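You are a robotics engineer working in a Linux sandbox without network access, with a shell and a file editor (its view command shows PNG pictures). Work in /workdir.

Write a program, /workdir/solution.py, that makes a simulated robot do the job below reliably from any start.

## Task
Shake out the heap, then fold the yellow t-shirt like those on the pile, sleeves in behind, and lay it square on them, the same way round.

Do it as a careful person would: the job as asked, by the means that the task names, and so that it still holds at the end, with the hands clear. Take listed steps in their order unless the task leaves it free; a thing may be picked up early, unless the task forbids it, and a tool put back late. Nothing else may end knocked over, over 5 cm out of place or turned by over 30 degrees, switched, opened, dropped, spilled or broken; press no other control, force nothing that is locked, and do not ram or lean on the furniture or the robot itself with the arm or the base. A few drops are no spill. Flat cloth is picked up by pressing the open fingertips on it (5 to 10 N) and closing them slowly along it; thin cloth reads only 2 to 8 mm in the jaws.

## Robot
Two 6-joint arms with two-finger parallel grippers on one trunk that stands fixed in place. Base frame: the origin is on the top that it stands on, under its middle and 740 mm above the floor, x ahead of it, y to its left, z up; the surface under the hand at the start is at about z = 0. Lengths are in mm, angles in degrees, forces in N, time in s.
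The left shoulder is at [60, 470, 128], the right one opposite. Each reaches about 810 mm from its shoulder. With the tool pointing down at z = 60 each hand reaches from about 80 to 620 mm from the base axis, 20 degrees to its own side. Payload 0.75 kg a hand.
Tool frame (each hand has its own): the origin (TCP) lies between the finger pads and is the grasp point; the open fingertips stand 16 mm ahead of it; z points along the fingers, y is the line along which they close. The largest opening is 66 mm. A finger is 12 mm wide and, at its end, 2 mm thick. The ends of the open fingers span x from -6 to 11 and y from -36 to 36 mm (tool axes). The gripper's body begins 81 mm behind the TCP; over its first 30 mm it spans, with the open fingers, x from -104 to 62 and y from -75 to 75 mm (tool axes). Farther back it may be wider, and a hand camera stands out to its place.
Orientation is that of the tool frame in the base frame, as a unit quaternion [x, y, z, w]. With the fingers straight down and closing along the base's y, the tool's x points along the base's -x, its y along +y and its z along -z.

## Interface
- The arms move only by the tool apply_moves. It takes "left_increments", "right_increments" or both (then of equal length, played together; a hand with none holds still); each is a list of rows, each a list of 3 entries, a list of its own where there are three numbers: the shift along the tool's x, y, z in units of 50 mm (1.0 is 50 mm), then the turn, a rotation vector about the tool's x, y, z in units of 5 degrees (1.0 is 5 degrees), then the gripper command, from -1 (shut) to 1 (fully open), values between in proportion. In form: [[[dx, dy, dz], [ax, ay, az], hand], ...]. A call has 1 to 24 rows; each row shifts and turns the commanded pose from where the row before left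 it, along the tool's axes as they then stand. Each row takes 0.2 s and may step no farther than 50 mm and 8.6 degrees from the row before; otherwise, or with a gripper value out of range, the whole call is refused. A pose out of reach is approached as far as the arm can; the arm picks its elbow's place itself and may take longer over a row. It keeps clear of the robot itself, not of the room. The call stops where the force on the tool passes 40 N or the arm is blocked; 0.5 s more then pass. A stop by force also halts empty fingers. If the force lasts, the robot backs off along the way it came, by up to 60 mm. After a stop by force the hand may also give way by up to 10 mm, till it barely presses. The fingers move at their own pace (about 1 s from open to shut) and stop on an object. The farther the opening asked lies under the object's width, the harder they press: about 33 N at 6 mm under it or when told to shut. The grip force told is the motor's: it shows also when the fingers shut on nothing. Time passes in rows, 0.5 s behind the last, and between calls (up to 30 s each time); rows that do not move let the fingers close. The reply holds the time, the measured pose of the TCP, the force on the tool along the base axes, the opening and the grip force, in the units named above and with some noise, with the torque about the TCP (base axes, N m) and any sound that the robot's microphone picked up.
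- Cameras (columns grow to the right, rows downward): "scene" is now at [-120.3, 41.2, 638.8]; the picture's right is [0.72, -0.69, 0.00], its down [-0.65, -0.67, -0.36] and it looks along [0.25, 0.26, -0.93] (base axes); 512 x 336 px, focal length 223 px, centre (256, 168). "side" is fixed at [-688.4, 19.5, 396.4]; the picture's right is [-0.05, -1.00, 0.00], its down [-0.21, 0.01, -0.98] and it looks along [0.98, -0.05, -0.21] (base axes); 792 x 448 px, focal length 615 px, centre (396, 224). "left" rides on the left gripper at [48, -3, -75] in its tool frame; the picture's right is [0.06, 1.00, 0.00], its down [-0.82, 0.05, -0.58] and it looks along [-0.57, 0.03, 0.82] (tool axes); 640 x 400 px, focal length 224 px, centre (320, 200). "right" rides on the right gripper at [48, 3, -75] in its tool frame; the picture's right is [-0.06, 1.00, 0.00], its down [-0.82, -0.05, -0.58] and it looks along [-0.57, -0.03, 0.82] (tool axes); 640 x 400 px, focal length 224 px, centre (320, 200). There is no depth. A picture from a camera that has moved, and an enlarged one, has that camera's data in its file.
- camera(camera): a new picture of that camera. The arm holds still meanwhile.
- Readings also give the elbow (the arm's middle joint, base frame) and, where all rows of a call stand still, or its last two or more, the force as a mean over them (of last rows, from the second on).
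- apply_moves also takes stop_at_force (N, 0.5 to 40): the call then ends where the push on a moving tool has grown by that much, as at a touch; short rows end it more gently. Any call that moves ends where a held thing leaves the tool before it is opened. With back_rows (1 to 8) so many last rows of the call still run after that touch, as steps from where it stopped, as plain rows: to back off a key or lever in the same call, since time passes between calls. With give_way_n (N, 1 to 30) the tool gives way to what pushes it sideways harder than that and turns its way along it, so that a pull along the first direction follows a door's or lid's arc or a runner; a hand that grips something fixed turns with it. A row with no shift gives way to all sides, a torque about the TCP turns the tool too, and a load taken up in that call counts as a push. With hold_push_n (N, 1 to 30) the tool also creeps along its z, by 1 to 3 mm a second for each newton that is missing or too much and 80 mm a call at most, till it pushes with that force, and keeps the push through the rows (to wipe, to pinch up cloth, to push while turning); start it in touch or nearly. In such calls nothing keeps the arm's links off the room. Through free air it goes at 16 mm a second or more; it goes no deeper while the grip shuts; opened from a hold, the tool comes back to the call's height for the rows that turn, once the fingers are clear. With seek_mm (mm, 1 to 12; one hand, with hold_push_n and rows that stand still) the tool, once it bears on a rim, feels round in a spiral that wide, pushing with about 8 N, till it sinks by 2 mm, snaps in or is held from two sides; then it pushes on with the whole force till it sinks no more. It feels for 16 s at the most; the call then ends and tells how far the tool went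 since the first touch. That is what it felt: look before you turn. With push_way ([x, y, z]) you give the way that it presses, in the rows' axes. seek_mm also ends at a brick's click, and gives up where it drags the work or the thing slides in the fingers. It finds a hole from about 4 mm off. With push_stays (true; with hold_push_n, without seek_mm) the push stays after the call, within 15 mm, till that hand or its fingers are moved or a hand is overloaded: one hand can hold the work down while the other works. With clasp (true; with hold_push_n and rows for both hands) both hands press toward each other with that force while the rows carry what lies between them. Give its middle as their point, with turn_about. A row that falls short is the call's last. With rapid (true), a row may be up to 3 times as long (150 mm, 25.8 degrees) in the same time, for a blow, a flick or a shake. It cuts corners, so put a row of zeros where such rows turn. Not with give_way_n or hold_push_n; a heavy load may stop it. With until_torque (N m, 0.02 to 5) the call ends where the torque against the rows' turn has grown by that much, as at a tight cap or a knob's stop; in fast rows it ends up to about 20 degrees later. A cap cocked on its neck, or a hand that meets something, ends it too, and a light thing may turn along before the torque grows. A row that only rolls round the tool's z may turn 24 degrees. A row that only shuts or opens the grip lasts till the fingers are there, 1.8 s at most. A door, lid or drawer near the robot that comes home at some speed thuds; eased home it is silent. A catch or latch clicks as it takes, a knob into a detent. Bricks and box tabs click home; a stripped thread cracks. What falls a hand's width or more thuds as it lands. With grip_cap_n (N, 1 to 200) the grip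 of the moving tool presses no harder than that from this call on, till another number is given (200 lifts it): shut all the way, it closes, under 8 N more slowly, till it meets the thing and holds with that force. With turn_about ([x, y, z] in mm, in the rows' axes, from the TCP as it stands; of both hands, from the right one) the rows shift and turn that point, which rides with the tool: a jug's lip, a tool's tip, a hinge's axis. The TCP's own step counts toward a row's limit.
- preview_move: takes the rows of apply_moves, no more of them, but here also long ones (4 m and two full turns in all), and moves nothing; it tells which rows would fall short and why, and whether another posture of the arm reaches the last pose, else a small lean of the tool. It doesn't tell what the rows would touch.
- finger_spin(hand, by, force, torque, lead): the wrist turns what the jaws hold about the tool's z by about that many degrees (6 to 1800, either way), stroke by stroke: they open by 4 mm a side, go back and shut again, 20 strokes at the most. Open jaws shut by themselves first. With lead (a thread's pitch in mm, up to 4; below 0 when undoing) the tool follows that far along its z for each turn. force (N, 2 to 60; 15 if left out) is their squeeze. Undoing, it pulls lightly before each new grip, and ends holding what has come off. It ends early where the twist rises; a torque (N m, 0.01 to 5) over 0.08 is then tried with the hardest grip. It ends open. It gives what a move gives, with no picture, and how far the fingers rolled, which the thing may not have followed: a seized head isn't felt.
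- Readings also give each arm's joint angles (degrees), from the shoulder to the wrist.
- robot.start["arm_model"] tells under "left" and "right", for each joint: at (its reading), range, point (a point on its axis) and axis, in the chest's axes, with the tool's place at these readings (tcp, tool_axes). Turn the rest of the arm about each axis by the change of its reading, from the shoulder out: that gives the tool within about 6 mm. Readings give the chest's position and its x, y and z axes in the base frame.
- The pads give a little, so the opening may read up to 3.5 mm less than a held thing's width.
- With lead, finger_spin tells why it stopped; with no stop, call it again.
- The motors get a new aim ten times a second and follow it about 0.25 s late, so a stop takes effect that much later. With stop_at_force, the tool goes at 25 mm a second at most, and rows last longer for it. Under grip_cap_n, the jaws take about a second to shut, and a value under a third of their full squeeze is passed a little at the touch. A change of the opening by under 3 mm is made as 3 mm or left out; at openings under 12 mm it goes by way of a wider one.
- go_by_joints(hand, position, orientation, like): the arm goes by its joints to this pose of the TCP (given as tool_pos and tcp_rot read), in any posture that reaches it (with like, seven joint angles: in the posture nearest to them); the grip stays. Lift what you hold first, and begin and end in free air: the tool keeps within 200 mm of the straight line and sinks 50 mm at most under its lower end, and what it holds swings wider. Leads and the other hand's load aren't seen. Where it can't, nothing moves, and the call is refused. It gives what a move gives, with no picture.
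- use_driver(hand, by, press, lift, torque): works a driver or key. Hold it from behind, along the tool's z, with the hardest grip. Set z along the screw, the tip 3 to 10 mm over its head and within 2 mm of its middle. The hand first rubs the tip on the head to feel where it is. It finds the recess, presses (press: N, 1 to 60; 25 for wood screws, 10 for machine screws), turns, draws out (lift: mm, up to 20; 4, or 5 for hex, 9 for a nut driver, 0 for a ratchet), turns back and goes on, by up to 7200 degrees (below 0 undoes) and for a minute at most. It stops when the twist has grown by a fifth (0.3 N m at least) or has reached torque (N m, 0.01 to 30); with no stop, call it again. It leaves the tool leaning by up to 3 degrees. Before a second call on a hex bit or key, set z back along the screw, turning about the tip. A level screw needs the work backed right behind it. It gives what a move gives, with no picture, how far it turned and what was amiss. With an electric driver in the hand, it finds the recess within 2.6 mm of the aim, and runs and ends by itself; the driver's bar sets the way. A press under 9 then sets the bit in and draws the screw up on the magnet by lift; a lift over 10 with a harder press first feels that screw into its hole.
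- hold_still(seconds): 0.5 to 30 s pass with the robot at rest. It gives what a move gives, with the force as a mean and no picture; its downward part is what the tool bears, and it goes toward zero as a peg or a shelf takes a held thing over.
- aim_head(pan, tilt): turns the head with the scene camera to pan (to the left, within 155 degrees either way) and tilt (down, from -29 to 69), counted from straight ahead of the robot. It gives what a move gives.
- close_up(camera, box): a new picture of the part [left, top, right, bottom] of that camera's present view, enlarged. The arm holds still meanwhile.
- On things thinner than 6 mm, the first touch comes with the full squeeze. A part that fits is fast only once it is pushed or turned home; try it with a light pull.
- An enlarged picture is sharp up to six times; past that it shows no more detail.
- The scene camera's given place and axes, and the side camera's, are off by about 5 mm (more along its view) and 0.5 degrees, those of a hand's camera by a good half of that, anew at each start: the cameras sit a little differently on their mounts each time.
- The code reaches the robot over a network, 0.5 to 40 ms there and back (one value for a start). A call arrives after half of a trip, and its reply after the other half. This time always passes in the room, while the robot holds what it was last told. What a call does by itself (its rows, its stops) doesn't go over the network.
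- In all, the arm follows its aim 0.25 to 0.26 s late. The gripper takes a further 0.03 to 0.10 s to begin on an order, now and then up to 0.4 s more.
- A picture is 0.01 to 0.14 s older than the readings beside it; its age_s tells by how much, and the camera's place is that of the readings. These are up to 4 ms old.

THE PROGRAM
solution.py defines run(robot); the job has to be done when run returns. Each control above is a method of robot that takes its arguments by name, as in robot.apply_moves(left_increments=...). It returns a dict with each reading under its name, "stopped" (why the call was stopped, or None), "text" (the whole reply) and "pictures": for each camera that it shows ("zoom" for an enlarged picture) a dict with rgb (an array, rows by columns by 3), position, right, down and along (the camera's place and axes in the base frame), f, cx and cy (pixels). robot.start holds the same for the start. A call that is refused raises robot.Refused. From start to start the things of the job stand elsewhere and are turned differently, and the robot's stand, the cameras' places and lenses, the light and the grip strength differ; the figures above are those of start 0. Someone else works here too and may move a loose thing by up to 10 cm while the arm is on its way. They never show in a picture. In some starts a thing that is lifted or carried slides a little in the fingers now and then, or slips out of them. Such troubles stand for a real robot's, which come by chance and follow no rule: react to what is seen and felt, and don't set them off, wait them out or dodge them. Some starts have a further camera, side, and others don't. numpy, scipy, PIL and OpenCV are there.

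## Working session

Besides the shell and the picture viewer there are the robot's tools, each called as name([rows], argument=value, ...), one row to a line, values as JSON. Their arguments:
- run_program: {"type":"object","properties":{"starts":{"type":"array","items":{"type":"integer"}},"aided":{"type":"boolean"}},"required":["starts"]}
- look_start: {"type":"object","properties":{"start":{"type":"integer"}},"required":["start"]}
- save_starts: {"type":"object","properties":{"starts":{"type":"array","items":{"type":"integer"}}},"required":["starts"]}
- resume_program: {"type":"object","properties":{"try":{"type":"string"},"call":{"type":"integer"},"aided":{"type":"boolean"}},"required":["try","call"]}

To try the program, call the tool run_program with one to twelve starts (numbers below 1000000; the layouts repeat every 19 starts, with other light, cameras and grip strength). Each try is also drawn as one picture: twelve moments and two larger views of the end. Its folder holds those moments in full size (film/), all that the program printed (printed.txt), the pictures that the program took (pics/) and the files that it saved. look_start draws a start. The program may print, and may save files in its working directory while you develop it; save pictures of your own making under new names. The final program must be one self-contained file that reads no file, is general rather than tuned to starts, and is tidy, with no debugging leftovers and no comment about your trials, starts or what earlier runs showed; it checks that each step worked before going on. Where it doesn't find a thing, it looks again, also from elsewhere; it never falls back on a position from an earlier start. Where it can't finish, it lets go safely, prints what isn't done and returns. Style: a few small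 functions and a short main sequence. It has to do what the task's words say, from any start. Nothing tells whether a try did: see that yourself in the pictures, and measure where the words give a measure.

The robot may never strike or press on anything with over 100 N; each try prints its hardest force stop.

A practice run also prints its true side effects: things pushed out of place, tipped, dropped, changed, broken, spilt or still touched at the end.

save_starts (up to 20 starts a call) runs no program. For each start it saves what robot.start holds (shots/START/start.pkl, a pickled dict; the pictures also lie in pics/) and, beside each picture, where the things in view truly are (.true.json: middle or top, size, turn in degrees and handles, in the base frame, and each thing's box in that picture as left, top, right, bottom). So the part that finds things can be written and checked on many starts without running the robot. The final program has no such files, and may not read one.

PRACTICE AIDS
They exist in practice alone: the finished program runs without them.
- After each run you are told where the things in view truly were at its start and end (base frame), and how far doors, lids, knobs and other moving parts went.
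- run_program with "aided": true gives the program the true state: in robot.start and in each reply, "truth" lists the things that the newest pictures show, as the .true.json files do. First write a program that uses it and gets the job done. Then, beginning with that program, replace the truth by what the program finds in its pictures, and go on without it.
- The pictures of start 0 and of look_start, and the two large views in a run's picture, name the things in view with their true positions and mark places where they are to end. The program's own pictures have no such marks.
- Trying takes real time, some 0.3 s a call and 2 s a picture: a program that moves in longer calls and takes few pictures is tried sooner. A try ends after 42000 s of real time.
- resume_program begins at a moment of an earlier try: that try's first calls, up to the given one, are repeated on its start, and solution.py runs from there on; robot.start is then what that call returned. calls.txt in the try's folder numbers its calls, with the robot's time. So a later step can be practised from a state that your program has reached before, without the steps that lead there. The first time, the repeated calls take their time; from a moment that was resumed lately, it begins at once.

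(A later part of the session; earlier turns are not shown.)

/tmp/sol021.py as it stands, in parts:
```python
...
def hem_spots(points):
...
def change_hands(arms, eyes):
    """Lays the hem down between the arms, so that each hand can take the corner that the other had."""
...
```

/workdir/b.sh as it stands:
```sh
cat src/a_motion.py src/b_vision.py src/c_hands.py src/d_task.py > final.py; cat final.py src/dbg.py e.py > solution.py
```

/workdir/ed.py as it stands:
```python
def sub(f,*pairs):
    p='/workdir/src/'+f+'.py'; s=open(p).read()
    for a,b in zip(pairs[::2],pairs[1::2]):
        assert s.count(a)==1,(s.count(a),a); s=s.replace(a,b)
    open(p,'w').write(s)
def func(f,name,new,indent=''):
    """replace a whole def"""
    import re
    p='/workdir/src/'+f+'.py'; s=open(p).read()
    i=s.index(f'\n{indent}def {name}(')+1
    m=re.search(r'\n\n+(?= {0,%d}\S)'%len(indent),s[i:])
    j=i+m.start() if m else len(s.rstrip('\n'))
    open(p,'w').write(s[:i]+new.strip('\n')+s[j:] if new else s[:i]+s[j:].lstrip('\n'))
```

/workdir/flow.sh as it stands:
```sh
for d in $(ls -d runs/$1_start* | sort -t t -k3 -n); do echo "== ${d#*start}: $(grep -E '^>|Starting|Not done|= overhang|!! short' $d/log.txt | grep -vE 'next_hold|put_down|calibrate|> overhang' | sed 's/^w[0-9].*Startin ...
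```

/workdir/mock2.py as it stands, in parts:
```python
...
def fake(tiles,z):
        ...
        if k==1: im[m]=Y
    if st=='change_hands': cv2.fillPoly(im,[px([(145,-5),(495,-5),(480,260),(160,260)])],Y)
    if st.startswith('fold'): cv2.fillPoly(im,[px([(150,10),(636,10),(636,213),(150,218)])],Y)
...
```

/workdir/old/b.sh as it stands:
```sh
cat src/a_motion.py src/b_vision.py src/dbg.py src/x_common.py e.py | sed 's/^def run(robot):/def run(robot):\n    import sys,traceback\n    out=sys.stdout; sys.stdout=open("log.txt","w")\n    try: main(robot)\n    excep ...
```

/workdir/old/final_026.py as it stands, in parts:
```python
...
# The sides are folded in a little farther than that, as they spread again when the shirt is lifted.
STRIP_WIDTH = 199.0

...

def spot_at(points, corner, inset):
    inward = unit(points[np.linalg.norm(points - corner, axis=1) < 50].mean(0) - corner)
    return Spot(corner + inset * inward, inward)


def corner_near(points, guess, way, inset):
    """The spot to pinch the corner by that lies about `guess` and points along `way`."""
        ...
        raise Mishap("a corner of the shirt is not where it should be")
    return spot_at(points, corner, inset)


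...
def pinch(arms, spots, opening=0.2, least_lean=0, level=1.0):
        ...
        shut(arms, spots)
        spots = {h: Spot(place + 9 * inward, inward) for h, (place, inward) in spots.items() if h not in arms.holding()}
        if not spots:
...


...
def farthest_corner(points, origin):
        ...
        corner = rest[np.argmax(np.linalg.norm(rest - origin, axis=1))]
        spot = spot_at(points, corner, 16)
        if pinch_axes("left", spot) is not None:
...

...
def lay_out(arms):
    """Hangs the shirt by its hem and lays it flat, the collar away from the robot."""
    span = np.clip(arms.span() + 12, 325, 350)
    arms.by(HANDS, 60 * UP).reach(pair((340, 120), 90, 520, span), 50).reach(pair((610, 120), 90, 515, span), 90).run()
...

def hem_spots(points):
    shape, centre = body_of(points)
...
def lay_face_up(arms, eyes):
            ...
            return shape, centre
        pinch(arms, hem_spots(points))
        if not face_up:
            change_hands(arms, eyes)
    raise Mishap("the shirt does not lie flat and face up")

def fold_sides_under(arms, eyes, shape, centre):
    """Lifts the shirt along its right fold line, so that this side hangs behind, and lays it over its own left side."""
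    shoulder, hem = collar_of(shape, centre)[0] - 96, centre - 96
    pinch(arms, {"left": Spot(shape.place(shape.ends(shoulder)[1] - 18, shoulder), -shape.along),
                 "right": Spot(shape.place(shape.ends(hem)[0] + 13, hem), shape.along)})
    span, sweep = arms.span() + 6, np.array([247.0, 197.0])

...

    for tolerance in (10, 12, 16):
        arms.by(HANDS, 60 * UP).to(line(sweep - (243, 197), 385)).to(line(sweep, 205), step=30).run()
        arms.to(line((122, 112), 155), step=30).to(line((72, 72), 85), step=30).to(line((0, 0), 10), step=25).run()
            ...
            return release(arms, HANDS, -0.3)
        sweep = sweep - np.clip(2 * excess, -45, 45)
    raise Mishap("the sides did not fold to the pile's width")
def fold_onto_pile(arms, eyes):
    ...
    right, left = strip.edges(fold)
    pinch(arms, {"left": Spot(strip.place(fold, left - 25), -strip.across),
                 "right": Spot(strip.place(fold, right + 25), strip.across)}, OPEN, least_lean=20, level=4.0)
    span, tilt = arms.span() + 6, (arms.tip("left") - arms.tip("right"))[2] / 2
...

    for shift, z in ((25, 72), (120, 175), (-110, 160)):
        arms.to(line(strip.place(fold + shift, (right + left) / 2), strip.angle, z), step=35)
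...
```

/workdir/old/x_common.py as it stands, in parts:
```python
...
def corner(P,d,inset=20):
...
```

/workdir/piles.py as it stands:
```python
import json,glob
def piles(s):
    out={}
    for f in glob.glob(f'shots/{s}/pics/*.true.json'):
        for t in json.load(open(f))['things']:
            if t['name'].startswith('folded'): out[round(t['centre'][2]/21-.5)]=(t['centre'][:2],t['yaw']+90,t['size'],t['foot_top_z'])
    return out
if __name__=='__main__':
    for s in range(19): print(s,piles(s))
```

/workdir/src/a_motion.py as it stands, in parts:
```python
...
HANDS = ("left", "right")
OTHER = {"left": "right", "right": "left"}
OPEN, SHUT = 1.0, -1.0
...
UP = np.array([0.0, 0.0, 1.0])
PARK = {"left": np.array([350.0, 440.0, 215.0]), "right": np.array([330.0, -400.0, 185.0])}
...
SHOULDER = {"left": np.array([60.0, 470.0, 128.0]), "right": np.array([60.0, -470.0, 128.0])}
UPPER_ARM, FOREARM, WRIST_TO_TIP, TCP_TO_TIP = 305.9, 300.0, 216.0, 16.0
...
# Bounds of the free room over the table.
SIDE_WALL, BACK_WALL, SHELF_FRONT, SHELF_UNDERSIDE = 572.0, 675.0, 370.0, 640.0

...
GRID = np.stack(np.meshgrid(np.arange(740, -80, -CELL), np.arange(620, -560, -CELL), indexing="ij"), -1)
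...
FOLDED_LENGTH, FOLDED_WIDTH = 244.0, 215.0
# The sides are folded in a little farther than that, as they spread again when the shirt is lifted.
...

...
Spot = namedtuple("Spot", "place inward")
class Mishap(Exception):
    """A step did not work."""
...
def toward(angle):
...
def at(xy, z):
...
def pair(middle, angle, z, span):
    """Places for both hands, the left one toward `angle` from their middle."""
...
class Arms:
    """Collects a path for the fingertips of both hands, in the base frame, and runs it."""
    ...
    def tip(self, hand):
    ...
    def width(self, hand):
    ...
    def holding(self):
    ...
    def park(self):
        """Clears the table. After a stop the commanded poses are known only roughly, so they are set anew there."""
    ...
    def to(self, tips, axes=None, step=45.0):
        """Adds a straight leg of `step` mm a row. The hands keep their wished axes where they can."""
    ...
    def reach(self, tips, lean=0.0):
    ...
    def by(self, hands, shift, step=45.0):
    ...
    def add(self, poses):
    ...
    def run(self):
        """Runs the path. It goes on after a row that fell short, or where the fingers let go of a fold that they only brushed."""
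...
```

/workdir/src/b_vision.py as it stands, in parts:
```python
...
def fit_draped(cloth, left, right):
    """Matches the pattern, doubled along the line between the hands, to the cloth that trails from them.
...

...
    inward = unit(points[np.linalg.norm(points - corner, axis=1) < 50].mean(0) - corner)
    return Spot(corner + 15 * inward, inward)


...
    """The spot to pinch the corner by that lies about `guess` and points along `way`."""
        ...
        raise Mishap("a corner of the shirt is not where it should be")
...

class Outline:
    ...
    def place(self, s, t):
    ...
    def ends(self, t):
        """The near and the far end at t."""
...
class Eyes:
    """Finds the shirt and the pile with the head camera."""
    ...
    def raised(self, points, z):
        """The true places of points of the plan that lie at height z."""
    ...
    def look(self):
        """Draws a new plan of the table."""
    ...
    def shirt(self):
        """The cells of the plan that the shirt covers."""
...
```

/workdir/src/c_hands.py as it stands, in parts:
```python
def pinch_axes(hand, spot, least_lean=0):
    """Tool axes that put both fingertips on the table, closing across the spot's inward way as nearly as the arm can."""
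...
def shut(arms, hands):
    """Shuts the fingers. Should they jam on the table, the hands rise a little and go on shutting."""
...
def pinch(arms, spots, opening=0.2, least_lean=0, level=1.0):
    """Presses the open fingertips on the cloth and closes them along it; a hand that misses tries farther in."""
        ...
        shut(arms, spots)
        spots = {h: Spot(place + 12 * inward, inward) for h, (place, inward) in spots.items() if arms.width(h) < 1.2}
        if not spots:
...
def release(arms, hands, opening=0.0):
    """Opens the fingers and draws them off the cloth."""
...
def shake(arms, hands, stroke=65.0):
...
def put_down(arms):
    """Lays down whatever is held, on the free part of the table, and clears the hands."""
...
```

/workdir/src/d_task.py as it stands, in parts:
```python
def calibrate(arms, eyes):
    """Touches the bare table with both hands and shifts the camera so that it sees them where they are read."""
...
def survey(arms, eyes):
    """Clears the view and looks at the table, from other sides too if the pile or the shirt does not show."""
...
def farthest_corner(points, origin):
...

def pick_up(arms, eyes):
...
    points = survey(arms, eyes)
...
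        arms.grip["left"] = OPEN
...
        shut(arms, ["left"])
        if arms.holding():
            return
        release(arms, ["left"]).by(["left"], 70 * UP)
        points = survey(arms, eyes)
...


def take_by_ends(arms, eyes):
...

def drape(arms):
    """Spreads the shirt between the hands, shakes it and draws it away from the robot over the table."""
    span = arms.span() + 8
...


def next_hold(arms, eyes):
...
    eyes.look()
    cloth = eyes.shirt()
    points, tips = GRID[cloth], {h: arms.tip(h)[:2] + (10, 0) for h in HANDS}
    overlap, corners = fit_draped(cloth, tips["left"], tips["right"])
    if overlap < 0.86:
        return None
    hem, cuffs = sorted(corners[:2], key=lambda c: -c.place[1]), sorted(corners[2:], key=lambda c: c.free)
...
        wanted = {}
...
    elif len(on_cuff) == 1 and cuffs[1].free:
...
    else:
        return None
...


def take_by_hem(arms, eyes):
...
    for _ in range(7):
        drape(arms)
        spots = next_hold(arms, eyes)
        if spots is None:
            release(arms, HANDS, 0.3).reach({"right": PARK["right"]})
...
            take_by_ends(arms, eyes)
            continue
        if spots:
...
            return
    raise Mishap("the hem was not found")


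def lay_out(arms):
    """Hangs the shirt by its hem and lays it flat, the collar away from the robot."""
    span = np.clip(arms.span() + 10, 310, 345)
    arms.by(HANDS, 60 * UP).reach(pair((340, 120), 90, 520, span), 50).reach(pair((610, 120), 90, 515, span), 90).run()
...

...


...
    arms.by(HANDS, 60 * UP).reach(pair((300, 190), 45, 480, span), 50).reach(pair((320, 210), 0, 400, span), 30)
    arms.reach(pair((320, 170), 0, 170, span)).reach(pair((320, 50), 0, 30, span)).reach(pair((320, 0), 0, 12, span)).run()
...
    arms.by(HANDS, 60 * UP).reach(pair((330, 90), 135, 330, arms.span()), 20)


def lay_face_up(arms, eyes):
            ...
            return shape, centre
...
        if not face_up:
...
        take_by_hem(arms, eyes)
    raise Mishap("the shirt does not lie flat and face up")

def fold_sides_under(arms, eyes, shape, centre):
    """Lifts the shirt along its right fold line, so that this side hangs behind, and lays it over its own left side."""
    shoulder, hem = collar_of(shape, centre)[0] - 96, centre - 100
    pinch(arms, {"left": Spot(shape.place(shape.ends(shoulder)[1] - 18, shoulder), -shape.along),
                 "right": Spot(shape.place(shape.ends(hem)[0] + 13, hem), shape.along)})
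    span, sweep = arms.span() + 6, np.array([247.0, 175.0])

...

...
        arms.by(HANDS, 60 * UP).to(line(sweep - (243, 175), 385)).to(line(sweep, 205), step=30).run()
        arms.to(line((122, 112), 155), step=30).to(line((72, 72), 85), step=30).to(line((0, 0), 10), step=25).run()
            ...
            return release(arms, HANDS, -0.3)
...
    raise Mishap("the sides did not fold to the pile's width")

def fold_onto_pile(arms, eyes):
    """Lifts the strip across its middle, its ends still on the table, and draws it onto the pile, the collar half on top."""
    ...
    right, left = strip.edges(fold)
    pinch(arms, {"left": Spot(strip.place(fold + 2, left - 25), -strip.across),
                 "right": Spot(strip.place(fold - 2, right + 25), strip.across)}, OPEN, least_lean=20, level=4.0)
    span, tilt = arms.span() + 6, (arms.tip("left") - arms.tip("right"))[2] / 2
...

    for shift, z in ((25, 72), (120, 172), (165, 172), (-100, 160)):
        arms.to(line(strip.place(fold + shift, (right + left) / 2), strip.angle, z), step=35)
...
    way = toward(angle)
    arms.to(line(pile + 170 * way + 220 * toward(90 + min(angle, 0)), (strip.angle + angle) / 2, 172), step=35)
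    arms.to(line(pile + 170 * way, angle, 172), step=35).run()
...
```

```bash
cd /workdir && cat > /tmp/p2.py <<'EOF'
from ed import *
func('d_task','pick_up','''
def pick_up(arms, eyes):
    """Takes the shirt in the left hand: a heap by its top, anything flatter by the corner nearest the robot."""
    points = survey(arms, eyes)
    if np.linalg.norm(points - points.mean(0), axis=1).max() < 170:
        arms.grip["left"] = OPEN
        arms.reach({"left": at(eyes.raised(points.mean(0), 60.0), 175)}).by(["left"], -110 * UP).run()
        shut(arms, ["left"])
        if arms.holding():
            return
        release(arms, ["left"]).by(["left"], 70 * UP)
        points = survey(arms, eyes)
    pinch(arms, {"left": farthest_corner(points, FAR_AHEAD)}, 0.5)
''')
sub('a_motion','SHOULDER = {','FAR_AHEAD = np.array([1500.0, 140.0])\nSHOULDER = {')
func('d_task','drape','''
def drape(arms):
    """Spreads the shirt between the hands, shakes it and draws it away from the robot over the table."""
    span = arms.span() + 8
    z, start, angle, end = (445, (160, 75), 78, (600, 140)) if span > 400 else (510, (150, 115), 90, (625, 120))
    arms.by(HANDS, 60 * UP).reach(pair((270, 130), 90, z, span))
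    shake(arms, HANDS).reach(pair(start, angle, z - 5, span))
    arms.reach(pair(np.add(end, (-80, 10)), 90, 35, span)).to(pair(end, 90, 30, span)).run()
''')
func('d_task','next_hold','''
def next_hold(arms, eyes):
    """The spots of the draped shirt that the hands should change to: none if they have its hem, None if no change helps."""
    eyes.look()
    cloth = eyes.shirt()
    points, tips = GRID[cloth], {h: arms.tip(h)[:2] + (10, 0) for h in HANDS}
    overlap, corners = fit_draped(cloth, tips["left"], tips["right"])
    if overlap < 0.86:
        return None
    hem, cuffs = sorted(corners[:2], key=lambda c: -c.place[1]), sorted(corners[2:], key=lambda c: c.free)
    on_hem, on_cuff = ([h for h in HANDS if any(np.linalg.norm(c.place - tips[h]) < 85 for c in kind)] for kind in (hem, cuffs))
    if len(on_hem) == 2:
        wanted = {}
    elif hem[0].free and hem[1].free:
        wanted = dict(zip(HANDS, hem))
    elif len(on_cuff) == 1 and cuffs[1].free:
        wanted = {OTHER[on_cuff[0]]: cuffs[1]}
    elif on_hem:
        wanted = {OTHER[on_hem[0]]: max(hem, key=lambda c: np.linalg.norm(c.place - tips[on_hem[0]]))}
    else:
        return None
    spots = {h: corner_near(points, corner.place, corner.way) for h, corner in wanted.items()}
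    return spots if all(pinch_axes(h, spot) is not None for h, spot in spots.items()) else None
''')
func('d_task','take_by_hem','''
def take_by_hem(arms, eyes):
    """From any hold with both hands, changes the hold until each hand has a corner of the hem."""
    for _ in range(7):
        drape(arms)
        spots = next_hold(arms, eyes)
        if spots is None:
            release(arms, HANDS, 0.3).reach({"right": PARK["right"]})
            pinch(arms, {"left": farthest_corner(GRID[eyes.shirt()], FAR_AHEAD)}, 0.4)
            take_by_ends(arms, eyes)
            continue
        if spots:
            pinch(release(arms, spots, 0.3), spots)
        if len(spots) != 1 and 250 < arms.span() < 370:
            return
    raise Mishap("the hem was not found")
''')
sub('b_vision','def spot_at(points, corner, inset):\n','def spot_at(points, corner):\n    """The spot to pinch a corner of the points by."""\n','corner + inset * inward','corner + 15 * inward',
 'def corner_near(points, guess, way, inset):','def corner_near(points, guess, way):','return spot_at(points, corner, inset)','return spot_at(points, corner)')
sub('d_task','spot_at(points, corner, 16)','spot_at(points, corner)','np.clip(arms.span() + 12, 325, 350)','np.clip(arms.span() + 10, 310, 345)')
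func('d_task','hem_spots','''
def shoulder_spots(shape, centre):
    inward = {"left": -shape.along, "right": toward(shape.angle + 115)}
    return {hand: Spot(shape.place(shape.ends(t)[1] - 18, t), inward[hand]) for hand, t in zip(HANDS, (centre + 135, centre - 135))}
''')
func('d_task','change_hands','''
def turn_over(arms):
    """Lays the shoulders down between the arms, so that each hand can take the one that the other had."""
    span = arms.span() - 15
    arms.by(HANDS, 60 * UP).reach(pair((300, 190), 45, 480, span), 50).reach(pair((320, 210), 0, 400, span), 30)
    arms.reach(pair((320, 170), 0, 170, span)).reach(pair((320, 50), 0, 30, span)).reach(pair((320, 0), 0, 12, span)).run()
    far, near = (arms.tip(h)[:2] + (0, 12) for h in HANDS)
    release(arms, HANDS).park()
    pinch(arms, {"left": Spot(near, toward(0)), "right": Spot(far, toward(90))})
    arms.by(HANDS, 60 * UP).reach(pair((330, 90), 135, 330, arms.span()), 20)
''')
sub('d_task','''        pinch(arms, hem_spots(points))
        if not face_up:
            change_hands(arms, eyes)
''','''        pinch(arms, shoulder_spots(shape, centre))
        if not face_up:
            turn_over(arms)
        take_by_hem(arms, eyes)
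''',
'''            take_by_hem(arms, eyes)
            fold_sides''','''            pick_up(arms, eyes)
            take_by_ends(arms, eyes)
            take_by_hem(arms, eyes)
            fold_sides''',
'collar_of(shape, centre)[0] - 96, centre - 96','collar_of(shape, centre)[0] - 96, centre - 100',
'np.array([247.0, 197.0])','np.array([247.0, 175.0])',
'sweep - (243, 197)','sweep - (243, 175)',
'''    for tolerance in (10, 12, 16):''','''    for tolerance in (12, 14, 18):''',
'sweep = sweep - np.clip(2 * excess, -45, 45)','sweep = sweep - np.clip(2 * excess, (-45, -20), 45)',
'strip.place(fold, left - 25)','strip.place(fold + 2, left - 25)','strip.place(fold, right + 25)','strip.place(fold - 2, right + 25)',
'((25, 72), (120, 175), (-110, 160))','((25, 72), (120, 172), (165, 172), (-100, 160))',
'''    pile, angle = eyes.pile
    way = toward(angle)
''','''    pile, angle = eyes.pile[0] - 0.45 * eyes.offset[:2], eyes.pile[1]
    way = toward(angle)
''')
sub('a_motion','STRIP_WIDTH = 199.0','STRIP_WIDTH = 194.0')
sub('c_hands','''Spot(place + 9 * inward, inward) for h, (place, inward) in spots.items() if h not in arms.holding()}''',
 '''Spot(place + 12 * inward, inward) for h, (place, inward) in spots.items() if arms.width(h) < 1.2}''')
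sub('dbg','change_hands','turn_over')
EOF
PYTHONPATH=. python3 /tmp/p2.py && sed -i 's/change_hands/turn_over/' flow.sh && sh b.sh
# distribution of jaw widths just after pinches
python3 - <<'EOF'
import glob,re,collections
W=collections.defaultdict(list)
for f in glob.glob('/workdir/runs/02[016]_start*/log.txt'):
    L=open(f).read().split('\n'); prev=None
    for l in L:
        m=re.match(r'.*      (\w+) t=.* w=([\d.]+) g=(\S+) .* w=([\d.]+) g=(\S+)',l)
        if m:
            w=(float(m[2]),float(m[4]))
            if prev:
                for a,b,h in zip(prev,w,'lr'):
                    if a>15 and b<15: W[m[1]+h].append(b)
            prev=w
for k,v in W.items(): v=sorted(v); print(k,len(v),v[:12],'med',v[len(v)//2])
EOF
```

```text
pick_upl 44 [0.0, 0.0, 0.0, 0.0, 0.0, 0.0, 0.0, 0.3, 0.9, 1.5, 1.5, 1.6] med 5.8
take_by_endsl 27 [2.4, 2.9, 3.0, 3.3, 3.4, 3.6, 4.0, 4.2, 4.3, 4.3, 4.5, 4.5] med 4.8
take_by_endsr 56 [1.4, 1.7, 1.8, 1.8, 1.8, 1.9, 2.0, 2.0, 2.1, 2.2, 2.2, 2.3] med 3.2
fold_sides_underl 25 [2.2, 2.4, 2.7, 2.8, 2.9, 3.0, 3.0, 3.1, 3.2, 3.2, 3.2, 3.3] med 3.3
fold_sides_underr 25 [1.1, 2.2, 2.3, 2.4, 2.5, 2.6, 2.9, 3.0, 3.1, 3.2, 3.3, 3.3] med 3.4
fold_onto_pilel 22 [4.8, 4.8, 4.9, 5.0, 5.1, 5.4, 5.8, 5.8, 5.9, 5.9, 6.1, 6.2] med 6.2
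fold_onto_piler 22 [3.1, 3.3, 4.3, 4.3, 4.3, 4.4, 4.7, 5.1, 5.4, 5.5, 5.9, 6.0] med 6.0
take_backr 19 [0.0, 0.0, 0.0, 0.0, 0.0, 0.0, 0.0, 0.0, 1.6, 1.7, 1.9, 1.9] med 1.7
lay_face_upl 4 [1.4, 2.4, 2.7, 3.7] med 2.7
lay_face_upr 4 [1.8, 1.9, 2.6, 2.9] med 2.6
change_handsl 4 [2.9, 3.4, 3.8, 4.8] med 3.8
change_handsr 5 [0.0, 2.4, 2.6, 3.7, 3.8] med 2.6
```

```bash
cd /workdir && cat > /tmp/p3.py <<'EOF'
from ed import *
sub('d_task','''    pile, angle = eyes.pile[0] - 0.45 * eyes.offset[:2], eyes.pile[1]
''','''    pile, angle = resting_place(eyes)
''','''def fold_onto_pile(''','''def resting_place(eyes):
    """The middle and heading for the folded shirt: the pile's, a little aside if its corner lies at the right arm's foot.

    The camera's offset was measured farther out, where it is about twice as large as at the pile."""
    middle, angle = eyes.pile[0] - 0.45 * eyes.offset[:2], eyes.pile[1]
    corner = middle - FOLDED_LENGTH / 2 * toward(angle) - FOLDED_WIDTH / 2 * toward(angle + 90)
    return middle + np.clip(RIGHT_FOOT_EDGE - corner[1], 0, 22) * toward(angle + 50), angle


def fold_onto_pile(''')
sub('a_motion','SIDE_WALL, BACK_WALL, SHELF_FRONT, SHELF_UNDERSIDE = 572.0, 675.0, 370.0, 640.0','SIDE_WALL, BACK_WALL, SHELF_FRONT, SHELF_UNDERSIDE, RIGHT_FOOT_EDGE = 572.0, 675.0, 370.0, 640.0, -368.0')
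EOF
PYTHONPATH=. python3 /tmp/p3.py && sed -i "s/change_hands/turn_over/" mock2.py && sh b.sh && for p in 0 17 18; do python3 mock2.py $p; grep -E '^>|!!|Starting|Error|Not done|lies folded' /tmp/mk/log.txt | cut -c1-60 | tr '\n' ' '; echo; done
```

```text
> calibrate t= 1.5 > pick_up t= 5.0 > take_by_ends t= 13.5 > drape t= 43.7 > next_hold t= 51.9 > lay_face_up t= 57.7   !! jump left [460. 291. 517.] [-23. -23.  93. -14.  23.  1   !! jump left [595. 290. 515.] [-24.  -5.  78.  29.  18. -2 > turn_over t= 78.1 > drape t= 94.6 > next_hold t= 104.6 > take_by_ends t= 113.1 > drape t= 128.5 > next_hold t= 136.7   !! jump left [460. 291. 517.] [-23. -23.  93. -14.  23.  1   !! jump left [595. 290. 515.] [-24.  -5.  78.  29.  18. -2 > fold_sides_under t= 157.7 > overhang t= 198.5 The shirt lies folded on the pile. 
> calibrate t= 1.5 > pick_up t= 5.0 > take_by_ends t= 13.5 > drape t= 43.7 > next_hold t= 51.9 > lay_face_up t= 57.7   !! jump left [460. 291. 517.] [-23. -23.  93. -14.  23.  1   !! jump left [595. 290. 515.] [-24.  -5.  78.  29.  18. -2 > turn_over t= 78.1 > drape t= 94.6 > next_hold t= 104.6 > take_by_ends t= 113.1 > drape t= 128.5 > next_hold t= 136.7   !! jump left [460. 291. 517.] [-23. -23.  93. -14.  23.  1   !! jump left [595. 290. 515.] [-24.  -5.  78.  29.  18. -2 > fold_sides_under t= 157.7 > overhang t= 199.1 The shirt lies folded on the pile. 
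> calibrate t= 1.5 > pick_up t= 5.0 > take_by_ends t= 13.5 > drape t= 43.7 > next_hold t= 51.9 > lay_face_up t= 57.7   !! jump left [460. 291. 517.] [-23. -23.  93. -14.  23.  1   !! jump left [595. 290. 515.] [-24.  -5.  78.  29.  18. -2 > turn_over t= 78.1 > drape t= 94.6 > next_hold t= 104.6 > take_by_ends t= 113.1 > drape t= 128.5 > next_hold t= 136.7   !! jump left [460. 291. 517.] [-23. -23.  93. -14.  23.  1   !! jump left [595. 290. 515.] [-24.  -5.  78.  29.  18. -2 > fold_sides_under t= 157.7 > overhang t= 199.1 The shirt lies folded on the pile. 
```

```bash
cd /workdir && cat > e.py <<'EOF'
def main(robot):
    arms, eyes = Arms(robot), Eyes(robot)
    arms.park(); calibrate(arms, eyes); done=0
    for _ in range(6):
        try:
            pick_up(arms, eyes); take_by_ends(arms, eyes); take_by_hem(arms, eyes)
            fold_sides_under(arms, eyes, *lay_face_up(arms, eyes))
            done+=1
            fold_onto_pile(arms, eyes)
            overhang(arms, eyes); c=eyes.pile[0]
            zside(robot,f'end{done}_side',c[0]-170,c[0]+170,c[1]-170,c[1]+170,100)
            zside(robot,f'end{done}_top',c[0]-170,c[0]+170,c[1]-170,c[1]+170,60,'scene')
            if done==2 or eyes.pile[1]>22 or arms.reply['time']>150: return
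            take_back(arms, eyes); put_down(arms)
        except Mishap as mishap:
            print(f"Starting over: {mishap}.")
            put_down(arms)
DBG['limit']=320
EOF
sh b.sh
```

```text
(no output)
```

run_program(starts=[31,32,34,40,37,55,19,30,33,74,24,27], aided=true)

```text
start 31: the program ran to its end; ended at 325 s after 246 calls; force stops 0; side effects: class tee is still touched; picture: runs/027_start31/film.png
truly, at the start (base frame, mm): yellow t-shirt middle [121.0, 148.0, 36.0], its own corners (two of the hem, then the upper outer ends) [[194.0, 144.0, 3.0], [109.0, 127.0, 20.0], [105.0, 249.0, 1.0], [175.0, 71.0, 1.0]], the middle of its top edge [29.0, 196.0, 3.0], 17% lying open; folded yellow t-shirt middle [99.0, -213.0, 31.0], turned -74.0 degrees; folded yellow t-shirt middle [109.0, -200.0, 10.0], turned -76.0 degrees
truly, at the end (base frame, mm): yellow t-shirt middle [582.0, 149.0, 280.0], its own corners (two of the hem, then the upper outer ends) [[560.0, 289.0, 503.0], [562.0, -50.0, 500.0], [589.0, -41.0, 113.0], [554.0, 300.0, 146.0]], the middle of its top edge [564.0, 167.0, 56.0], 14% lying open
G['limit']: raise TimeUp()
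                                        ^^^^^^^^^^^^^^
<run_path>.TimeUp

start 32: the program ran to its end; ended at 262 s after 197 calls; force stops 0; side effects: none; picture: runs/027_start32/film.png
truly, at the start (base frame, mm): yellow t-shirt middle [121.0, 148.0, 36.0], its own corners (two of the hem, then the upper outer ends) [[194.0, 144.0, 3.0], [109.0, 127.0, 20.0], [105.0, 249.0, 1.0], [175.0, 71.0, 1.0]], the middle of its top edge [29.0, 196.0, 3.0], 17% lying open; folded yellow t-shirt middle [78.0, -207.0, 31.0], turned -92.0 degrees
truly, at the end (base frame, mm): yellow t-shirt middle [72.0, -199.0, 52.0], its own corners (two of the hem, then the upper outer ends) [[186.0, -149.0, 50.0], [186.0, -252.0, 50.0], [109.0, -151.0, 55.0], [124.0, -234.0, 48.0]], the middle of its top edge [196.0, -207.0, 48.0], 29% lying open; folded yellow t-shirt middle [78.0, -207.0, 31.0], turned -92.0 degrees; folded yellow t-shirt middle [86.0, -205.0, 10.0], turned -94.0 degrees

start 34: the program ran to its end; ended at 250 s after 196 calls; force stops 0; side effects: none; picture: runs/027_start34/film.png
truly, at the start (base frame, mm): yellow t-shirt middle [121.0, 148.0, 36.0], its own corners (two of the hem, then the upper outer ends) [[194.0, 144.0, 3.0], [109.0, 127.0, 20.0], [105.0, 249.0, 1.0], [175.0, 71.0, 1.0]], the middle of its top edge [29.0, 196.0, 3.0], 17% lying open; folded yellow t-shirt middle [201.0, -215.0, 31.0], turned -91.0 degrees; folded yellow t-shirt middle [210.0, -213.0, 10.0], turned -94.0 degrees
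truly, at the end (base frame, mm): yellow t-shirt middle [190.0, -223.0, 53.0], its own corners (two of the hem, then the upper outer ends) [[302.0, -156.0, 46.0], [291.0, -252.0, 56.0], [257.0, -193.0, 51.0], [229.0, -276.0, 52.0]], the middle of its top edge [313.0, -205.0, 39.0], 28% lying open; folded yellow t-shirt middle [176.0, -211.0, 31.0], turned -94.0 degrees; folded yellow t-shirt middle [210.0, -213.0, 10.0], turned -94.0 degrees

start 40: the program ran to its end; ended at 324 s after 248 calls; force stops 0; side effects: class tee is still touched; picture: runs/027_start40/film.png
truly, at the start (base frame, mm): yellow t-shirt middle [129.0, 162.0, 36.0], its own corners (two of the hem, then the upper outer ends) [[56.0, 166.0, 3.0], [141.0, 183.0, 20.0], [145.0, 61.0, 1.0], [75.0, 239.0, 1.0]], the middle of its top edge [221.0, 114.0, 3.0], 17% lying open; folded yellow t-shirt middle [236.0, -209.0, 31.0], turned -103.0 degrees; folded yellow t-shirt middle [246.0, -212.0, 10.0], turned -105.0 degrees
truly, at the end (base frame, mm): yellow t-shirt middle [503.0, 143.0, 10.0], its own corners (two of the hem, then the upper outer ends) [[324.0, 333.0, 7.0], [260.0, 6.0, 6.0], [569.0, -5.0, 30.0], [525.0, 241.0, 11.0]], the middle of its top edge [585.0, 122.0, 17.0], 68% lying open; folded yellow t-shirt middle [245.0, -212.0, 10.0], turned -105.0 degrees
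G['limit']: raise TimeUp()
                                        ^^^^^^^^^^^^^^
<run_path>.TimeUp

start 37: the program ran to its end; ended at 324 s after 247 calls; force stops 0; side effects: class tee is still touched; picture: runs/027_start37/film.png
truly, at the start (base frame, mm): yellow t-shirt middle [121.0, 148.0, 36.0], its own corners (two of the hem, then the upper outer ends) [[194.0, 144.0, 3.0], [109.0, 127.0, 20.0], [105.0, 249.0, 1.0], [175.0, 71.0, 1.0]], the middle of its top edge [29.0, 196.0, 3.0], 17% lying open; folded yellow t-shirt middle [248.0, -218.0, 31.0], turned -100.0 degrees; folded yellow t-shirt middle [258.0, -222.0, 10.0], turned -103.0 degrees
truly, at the end (base frame, mm): yellow t-shirt middle [593.0, 160.0, 297.0], its own corners (two of the hem, then the upper outer ends) [[566.0, 279.0, 516.0], [554.0, -28.0, 497.0], [575.0, -16.0, 114.0], [574.0, 281.0, 177.0]], the middle of its top edge [628.0, 190.0, 81.0], 17% lying open
G['limit']: raise TimeUp()
                                        ^^^^^^^^^^^^^^
<run_path>.TimeUp

start 55: the program ran to its end; ended at 150 s after 143 calls; force stops 0; side effects: none; picture: runs/027_start55/film.png
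truly, at the start (base frame, mm): yellow t-shirt middle [129.0, 112.0, 36.0], its own corners (two of the hem, then the upper outer ends) [[56.0, 116.0, 3.0], [141.0, 133.0, 20.0], [145.0, 11.0, 1.0], [75.0, 189.0, 1.0]], the middle of its top edge [221.0, 64.0, 3.0], 17% lying open; folded yellow t-shirt middle [188.0, -246.0, 31.0], turned -62.0 degrees; folded yellow t-shirt middle [188.0, -244.0, 10.0], turned -62.0 degrees
truly, at the end (base frame, mm): yellow t-shirt middle [182.0, -228.0, 52.0], its own corners (two of the hem, then the upper outer ends) [[238.0, -140.0, 48.0], [320.0, -233.0, 48.0], [194.0, -170.0, 54.0], [251.0, -245.0, 49.0]], the middle of its top edge [296.0, -165.0, 33.0], 29% lying open; folded yellow t-shirt middle [188.0, -246.0, 31.0], turned -62.0 degrees; folded yellow t-shirt middle [188.0, -244.0, 10.0], turned -62.0 degrees

start 19: the program ran to its end; ended at 311 s after 272 calls; force stops 0; side effects: none; picture: runs/027_start19/film.png
truly, at the start (base frame, mm): yellow t-shirt middle [129.0, 162.0, 36.0], its own corners (two of the hem, then the upper outer ends) [[56.0, 166.0, 3.0], [141.0, 183.0, 20.0], [145.0, 61.0, 1.0], [75.0, 239.0, 1.0]], the middle of its top edge [221.0, 114.0, 3.0], 17% lying open; folded yellow t-shirt middle [76.0, -247.0, 31.0], turned -95.0 degrees; folded yellow t-shirt middle [85.0, -249.0, 10.0], turned -97.0 degrees
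truly, at the end (base frame, mm): yellow t-shirt middle [63.0, -241.0, 53.0], its own corners (two of the hem, then the upper outer ends) [[172.0, -208.0, 46.0], [159.0, -321.0, 51.0], [109.0, -231.0, 50.0], [118.0, -283.0, 50.0]], the middle of its top edge [182.0, -242.0, 39.0], 30% lying open; folded yellow t-shirt middle [84.0, -248.0, 10.0], turned -97.0 degrees; folded yellow t-shirt middle [60.0, -243.0, 31.0], turned -95.0 degrees
truly, parts that move: brown card box inner wall turns from 90 (shut) to 0 (open) degrees: 0 at the start, 0 to 0 on the way, 0 at the end

start 30: the program ran to its end; ended at 321 s after 249 calls; force stops 0; side effects: class tee is still touched; picture: runs/027_start30/film.png
truly, at the start (base frame, mm): yellow t-shirt middle [71.0, 198.0, 36.0], its own corners (two of the hem, then the upper outer ends) [[144.0, 194.0, 3.0], [59.0, 177.0, 20.0], [55.0, 299.0, 1.0], [125.0, 121.0, 1.0]], the middle of its top edge [-21.0, 246.0, 3.0], 17% lying open
truly, at the end (base frame, mm): yellow t-shirt middle [318.0, 128.0, 15.0], its own corners (two of the hem, then the upper outer ends) [[215.0, 211.0, 5.0], [365.0, 280.0, 17.0], [435.0, 87.0, 1.0], [195.0, 58.0, 6.0]], the middle of its top edge [323.0, 2.0, 27.0], 46% lying open; folded yellow t-shirt middle [66.0, -186.0, 10.0], turned -78.0 degrees; folded yellow t-shirt middle [56.0, -199.0, 31.0], turned -75.0 degrees
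G['limit']: raise TimeUp()
                                        ^^^^^^^^^^^^^^
<run_path>.TimeUp

start 33: the program ran to its end; ended at 191 s after 161 calls; force stops 0; side effects: none; picture: runs/027_start33/film.png
truly, at the start (base frame, mm): yellow t-shirt middle [121.0, 148.0, 36.0], its own corners (two of the hem, then the upper outer ends) [[194.0, 144.0, 3.0], [109.0, 127.0, 20.0], [105.0, 249.0, 1.0], [175.0, 71.0, 1.0]], the middle of its top edge [29.0, 196.0, 3.0], 17% lying open; folded yellow t-shirt middle [208.0, -207.0, 31.0], turned -90.0 degrees; folded yellow t-shirt middle [217.0, -204.0, 10.0], turned -92.0 degrees
truly, at the end (base frame, mm): yellow t-shirt middle [202.0, -185.0, 56.0], its own corners (two of the hem, then the upper outer ends) [[290.0, -144.0, 45.0], [286.0, -166.0, 45.0], [265.0, -144.0, 56.0], [258.0, -169.0, 51.0]], the middle of its top edge [346.0, -219.0, 56.0], 30% lying open; folded yellow t-shirt middle [208.0, -207.0, 31.0], turned -90.0 degrees; folded yellow t-shirt middle [217.0, -204.0, 10.0], turned -92.0 degrees

start 74: the program ran to its end; ended at 324 s after 200 calls; force stops 0; side effects: class tee is still touched; picture: runs/027_start74/film.png
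truly, at the start (base frame, mm): yellow t-shirt middle [129.0, 112.0, 36.0], its own corners (two of the hem, then the upper outer ends) [[56.0, 116.0, 3.0], [141.0, 133.0, 20.0], [145.0, 11.0, 1.0], [75.0, 189.0, 1.0]], the middle of its top edge [221.0, 64.0, 3.0], 17% lying open; folded yellow t-shirt middle [188.0, -246.0, 31.0], turned -62.0 degrees; folded yellow t-shirt middle [188.0, -244.0, 10.0], turned -62.0 degrees
truly, at the end (base frame, mm): yellow t-shirt middle [503.0, 114.0, 7.0], its own corners (two of the hem, then the upper outer ends) [[327.0, 219.0, 2.0], [598.0, 408.0, 36.0], [326.0, 165.0, 6.0], [487.0, -138.0, 8.0]], the middle of its top edge [487.0, -65.0, 9.0], 57% lying open
G['limit']: raise TimeUp()
                                        ^^^^^^^^^^^^^^
<run_path>.TimeUp

start 24: the program ran to its end; ended at 321 s after 204 calls; force stops 0; side effects: class tee is still touched; picture: runs/027_start24/film.png
truly, at the start (base frame, mm): yellow t-shirt middle [129.0, 162.0, 36.0], its own corners (two of the hem, then the upper outer ends) [[56.0, 166.0, 3.0], [141.0, 183.0, 20.0], [145.0, 61.0, 1.0], [75.0, 239.0, 1.0]], the middle of its top edge [221.0, 114.0, 3.0], 17% lying open; folded yellow t-shirt middle [178.0, -237.0, 31.0], turned -83.0 degrees; folded yellow t-shirt middle [190.0, -228.0, 10.0], turned -86.0 degrees
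truly, at the end (base frame, mm): yellow t-shirt middle [491.0, 169.0, 7.0], its own corners (two of the hem, then the upper outer ends) [[257.0, 40.0, 2.0], [312.0, 358.0, 2.0], [567.0, 401.0, 11.0], [593.0, -106.0, 20.0]], the middle of its top edge [479.0, 135.0, 7.0], 70% lying open; folded yellow t-shirt middle [190.0, -228.0, 10.0], turned -86.0 degrees; folded yellow t-shirt middle [178.0, -237.0, 31.0], turned -83.0 degrees; eye layer middle [277.0, 101.0, -303.0], turned -90.0 degrees; brown card box right front ear middle [266.0, 340.0, -318.0], turned to -0.0 degrees (shut 90.0, open 0.0); skull plinth middle [367.0, -35.0, -308.0], turned -90.0 degrees; brown card box front wall middle [268.0, 455.0, -318.0], turned to -0.0 degrees (shut 90.0, open 0.0); brown card box wall top middle [241.0, 455.0, -318.0], turned to -0.0 degrees (shut 90.0, open 0.0); dome layer middle [243.0, 219.0, -304.0], turned -90.0 degrees; skull board middle [365.0, 160.0, -316.0], turned -90.0 degrees; brown card box inner wall middle [215.0, 455.0, -318.0], turned to 0.0 degrees (shut 90.0, open 0.0); chin layer middle [277.0, -171.0, -303.0], turned -90.0 degrees; brown card box left front ear middle [266.0, 570.0, -318.0], turned to -0.0 degrees (shut 90.0, open 0.0); layer board middle [365.0, -230.0, -316.0], turned -90.0 degrees
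truly, parts that move: brown card box right front ear turns from 90 (shut) to 0 (open) degrees: -0 at the start, -0 to -0 on the way, -0 at the end; brown card box front wall turns from 90 (shut) to 0 (open) degrees: -0 at the start, -0 to -0 on the way, -0 at the end; brown card box wall top turns from 90 (shut) to 0 (open) degrees: -0 at the start, -0 to -0 on the way, -0 at the end; brown card box inner wall turns from 90 (shut) to 0 (open) degrees: 0 at the start, 0 to 0 on the way, 0 at the end; brown card box left front ear turns from 90 (shut) to 0 (open) degrees: -0 at the start, -0 to -0 on the way, -0 at the end
G['limit']: raise TimeUp()
                                        ^^^^^^^^^^^^^^
<run_path>.TimeUp

start 27: the program ran to its end; ended at 325 s after 202 calls; force stops 0; side effects: none; picture: runs/027_start27/film.png
truly, at the start (base frame, mm): yellow t-shirt middle [121.0, 148.0, 36.0], its own corners (two of the hem, then the upper outer ends) [[194.0, 144.0, 3.0], [109.0, 127.0, 20.0], [105.0, 249.0, 1.0], [175.0, 71.0, 1.0]], the middle of its top edge [29.0, 196.0, 3.0], 17% lying open; folded yellow t-shirt middle [179.0, -234.0, 31.0], turned -79.0 degrees; folded yellow t-shirt middle [190.0, -221.0, 10.0], turned -81.0 degrees
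truly, at the end (base frame, mm): yellow t-shirt middle [495.0, 151.0, 7.0], its own corners (two of the hem, then the upper outer ends) [[555.0, 441.0, 21.0], [436.0, 250.0, 32.0], [586.0, -111.0, 26.0], [292.0, 208.0, 1.0]], the middle of its top edge [380.0, -18.0, 2.0], 67% lying open; folded yellow t-shirt middle [179.0, -234.0, 31.0], turned -79.0 degrees; folded yellow t-shirt middle [190.0, -221.0, 10.0], turned -81.0 degrees
G['limit']: raise TimeUp()
                                        ^^^^^^^^^^^^^^
<run_path>.TimeUp
```

```bash
cd /workdir && sh flow.sh 027 | cut -c1-520; python3 ev.py 027; python3 tr.py 027
```

```text
== 19: pick_up@8 ends@17 drape@49 LAY@64 U@80   = overhang 18 take_back@124 pick_up@147 ends@153 drape@185 ends@203 drape@218 drape@233 LAY@249 U@265   = overhang 18 
== 24: pick_up@8 ends@17 drape@68 ends@85 drape@102 ends@120 drape@135 ends@152 drape@167 drape@183 drape@200 LAY@217 swap@237 drape@254 ends@276 drape@291 drape@306 
== 27: pick_up@7 ends@16 drape@48 ends@69 drape@84 drape@99 LAY@115 swap@136 drape@153 ends@173 drape@187 ends@205 drape@220 swap@257 drape@274 ends@294 drape@309 
== 30: pick_up@8 ends@18 drape@52 LAY@69 U@85   = overhang 19 take_back@131 pick_up@161 ends@168 drape@185 drape@200 !! the shirt slipped out of the fingers. pick_up@219 ends@225 drape@258 drape@274 LAY@291 swap@313 
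== 31: pick_up@9 ends@18 drape@51 LAY@67 U@84   = overhang 19 take_back@130 pick_up@161 ends@167 drape@200 ends@218 drape@253 ends@271 drape@286 drape@302 LAY@319 
== 32: pick_up@8 ends@17 drape@49 ends@67 drape@82 LAY@99 swap@121 drape@138 ends@158 drape@173 drape@189 U@217   = overhang 9 
== 33: pick_up@8 ends@17 drape@48 drape@64 ends@86 drape@102 drape@119 LAY@129 U@146   = overhang 25 
== 34: pick_up@7 ends@16 drape@49 ends@67 drape@100 ends@119 drape@133 LAY@149 drape@170 U@206   = overhang 29 
== 37: pick_up@8 ends@17 drape@48 LAY@64 U@81   = overhang 16 take_back@124 pick_up@159 ends@165 drape@180 drape@196 ends@218 drape@233 drape@250 ends@270 drape@285 drape@301 LAY@318 
== 40: pick_up@7 ends@16 drape@48 LAY@64 U@80   = overhang 60 take_back@123 pick_up@152 ends@158 drape@190 ends@209 drape@224 ends@242 drape@257 LAY@274 swap@295 drape@313 
== 55: pick_up@8 ends@18 drape@49 drape@64 LAY@80 U@95   = overhang 25 
== 74: pick_up@9 ends@18 drape@71 ends@91 drape@106 LAY@122 swap@143 drape@160 ends@186 drape@201 drape@218 swap@256 drape@274 ends@295 drape@310 
027 19 seen [-8. -3.] moved (array([-16.,   3.]), 0.0) NR,FR,FL,NL [-109.  -91.] [112. -99.] [107. 111.] [-127.   81.] neck [117.   9.] 34.0 hem [99. 37.] [102. -41.] top 76.0 ctr [-6. -2.]
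027 19 seen [-25.   0.] moved (array([-16.,   3.]), 0.0) NR,FR,FL,NL [-120.  -92.] [  90. -114.] [ 86. 127.] [-122.  105.] neck [105.  14.] 39.0 hem [92. 47.] [ 89. -66.] top 75.0 ctr [-13.   5.]
027 30 seen [-1. -5.] moved (array([0., 0.]), 0.0) NR,FR,FL,NL [-126.  -98.] [ 101. -118.] [103. 103.] [-124.   96.] neck [117.  -9.] 43.0 hem [85. 92.] [ 90. -48.] top 80.0 ctr [-15.  -0.]
027 31 seen [-4.  0.] moved (array([0., 0.]), 0.0) NR,FR,FL,NL [-108. -113.] [114. -92.] [ 87. 127.] [-130.   95.] neck [115.   6.] 43.0 hem [74. 79.] [100. -51.] top 77.0 ctr [-16.   2.]
027 32 seen [-1.  1.] moved (array([0., 0.]), 0.0) NR,FR,FL,NL [-113.  -93.] [108. -95.] [ 95. 120.] [-113.  105.] neck [118.   4.] 48.0 hem [106.  62.] [110. -41.] top 74.0 ctr [-6.  8.]
027 33 seen [-1.  4.] moved (array([0., 0.]), 0.0) NR,FR,FL,NL [-118.  -93.] [ 104. -107.] [ 78. 129.] [-100.  108.] neck [138. -12.] 56.0 hem [82. 63.] [78. 41.] top 88.0 ctr [-6. 22.]
027 34 seen [-11.  -9.] moved (array([-25.,   4.]), -3.0) NR,FR,FL,NL [-112. -105.] [ 100. -114.] [ 97. 101.] [-116.   89.] neck [112.  12.] 39.0 hem [100.  61.] [ 91. -35.] top 78.0 ctr [-11.  -8.]
027 37 seen [-8. -5.] moved (array([0., 0.]), 0.0) NR,FR,FL,NL [-130.  -99.] [  99. -113.] [101.  88.] [-121.   87.] neck [109.  -2.] 43.0 hem [97. 43.] [ 83. -74.] top 78.0 ctr [-17. -10.]
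027 40 seen [-2. -1.] moved (array([-56.,   6.]), -8.0) NR,FR,FL,NL [-115.  -98.] [  97. -105.] [ 93. 117.] [-119.   97.] neck [105.  15.] 22.0 hem [96. 62.] [100. -51.] top 81.0 ctr [-12.   4.]
027 55 seen [-3. -3.] moved (array([0., 0.]), 0.0) NR,FR,FL,NL [-101.  -80.] [123. -86.] [117. 122.] [-109.  117.] neck [133.  21.] 33.0 hem [94. 70.] [123. -50.] top 76.0 ctr [ 3. 19.]
027 19 neck (622,94,2) hem (149,102,2) (150,48,1) cuff (527,159,5) (526,9,2) top 23.0 ctrz 7.0
027 19 neck (623,94,2) hem (144,112,2) (151,41,2) cuff (527,128,6) (519,10,4) top 29.0 ctrz 7.0
027 30 neck (628,112,2) hem (146,149,2) (162,65,1) cuff (536,172,7) (512,31,1) top 22.0 ctrz 7.0
027 31 neck (635,95,2) hem (162,136,2) (165,52,2) cuff (537,132,5) (538,38,2) top 23.0 ctrz 7.0
027 32 neck (628,101,2) hem (157,133,2) (148,57,2) cuff (521,174,6) (530,45,2) top 21.0 ctrz 7.0
027 33 neck (630,88,2) hem (181,125,2) (181,120,4) cuff (552,169,18) (500,87,1) top 36.0 ctrz 11.0
027 34 neck (628,104,2) hem (151,121,2) (155,61,2) cuff (539,171,10) (524,30,1) top 25.0 ctrz 7.0
027 37 neck (626,104,2) hem (149,129,2) (158,55,2) cuff (540,160,5) (511,37,1) top 23.0 ctrz 7.0
027 40 neck (629,105,2) hem (152,125,2) (160,58,2) cuff (525,162,6) (519,35,1) top 25.0 ctrz 7.0
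027 55 neck (634,94,2) hem (170,122,2) (152,40,2) cuff (526,178,8) (550,48,1) top 24.0 ctrz 7.0
```

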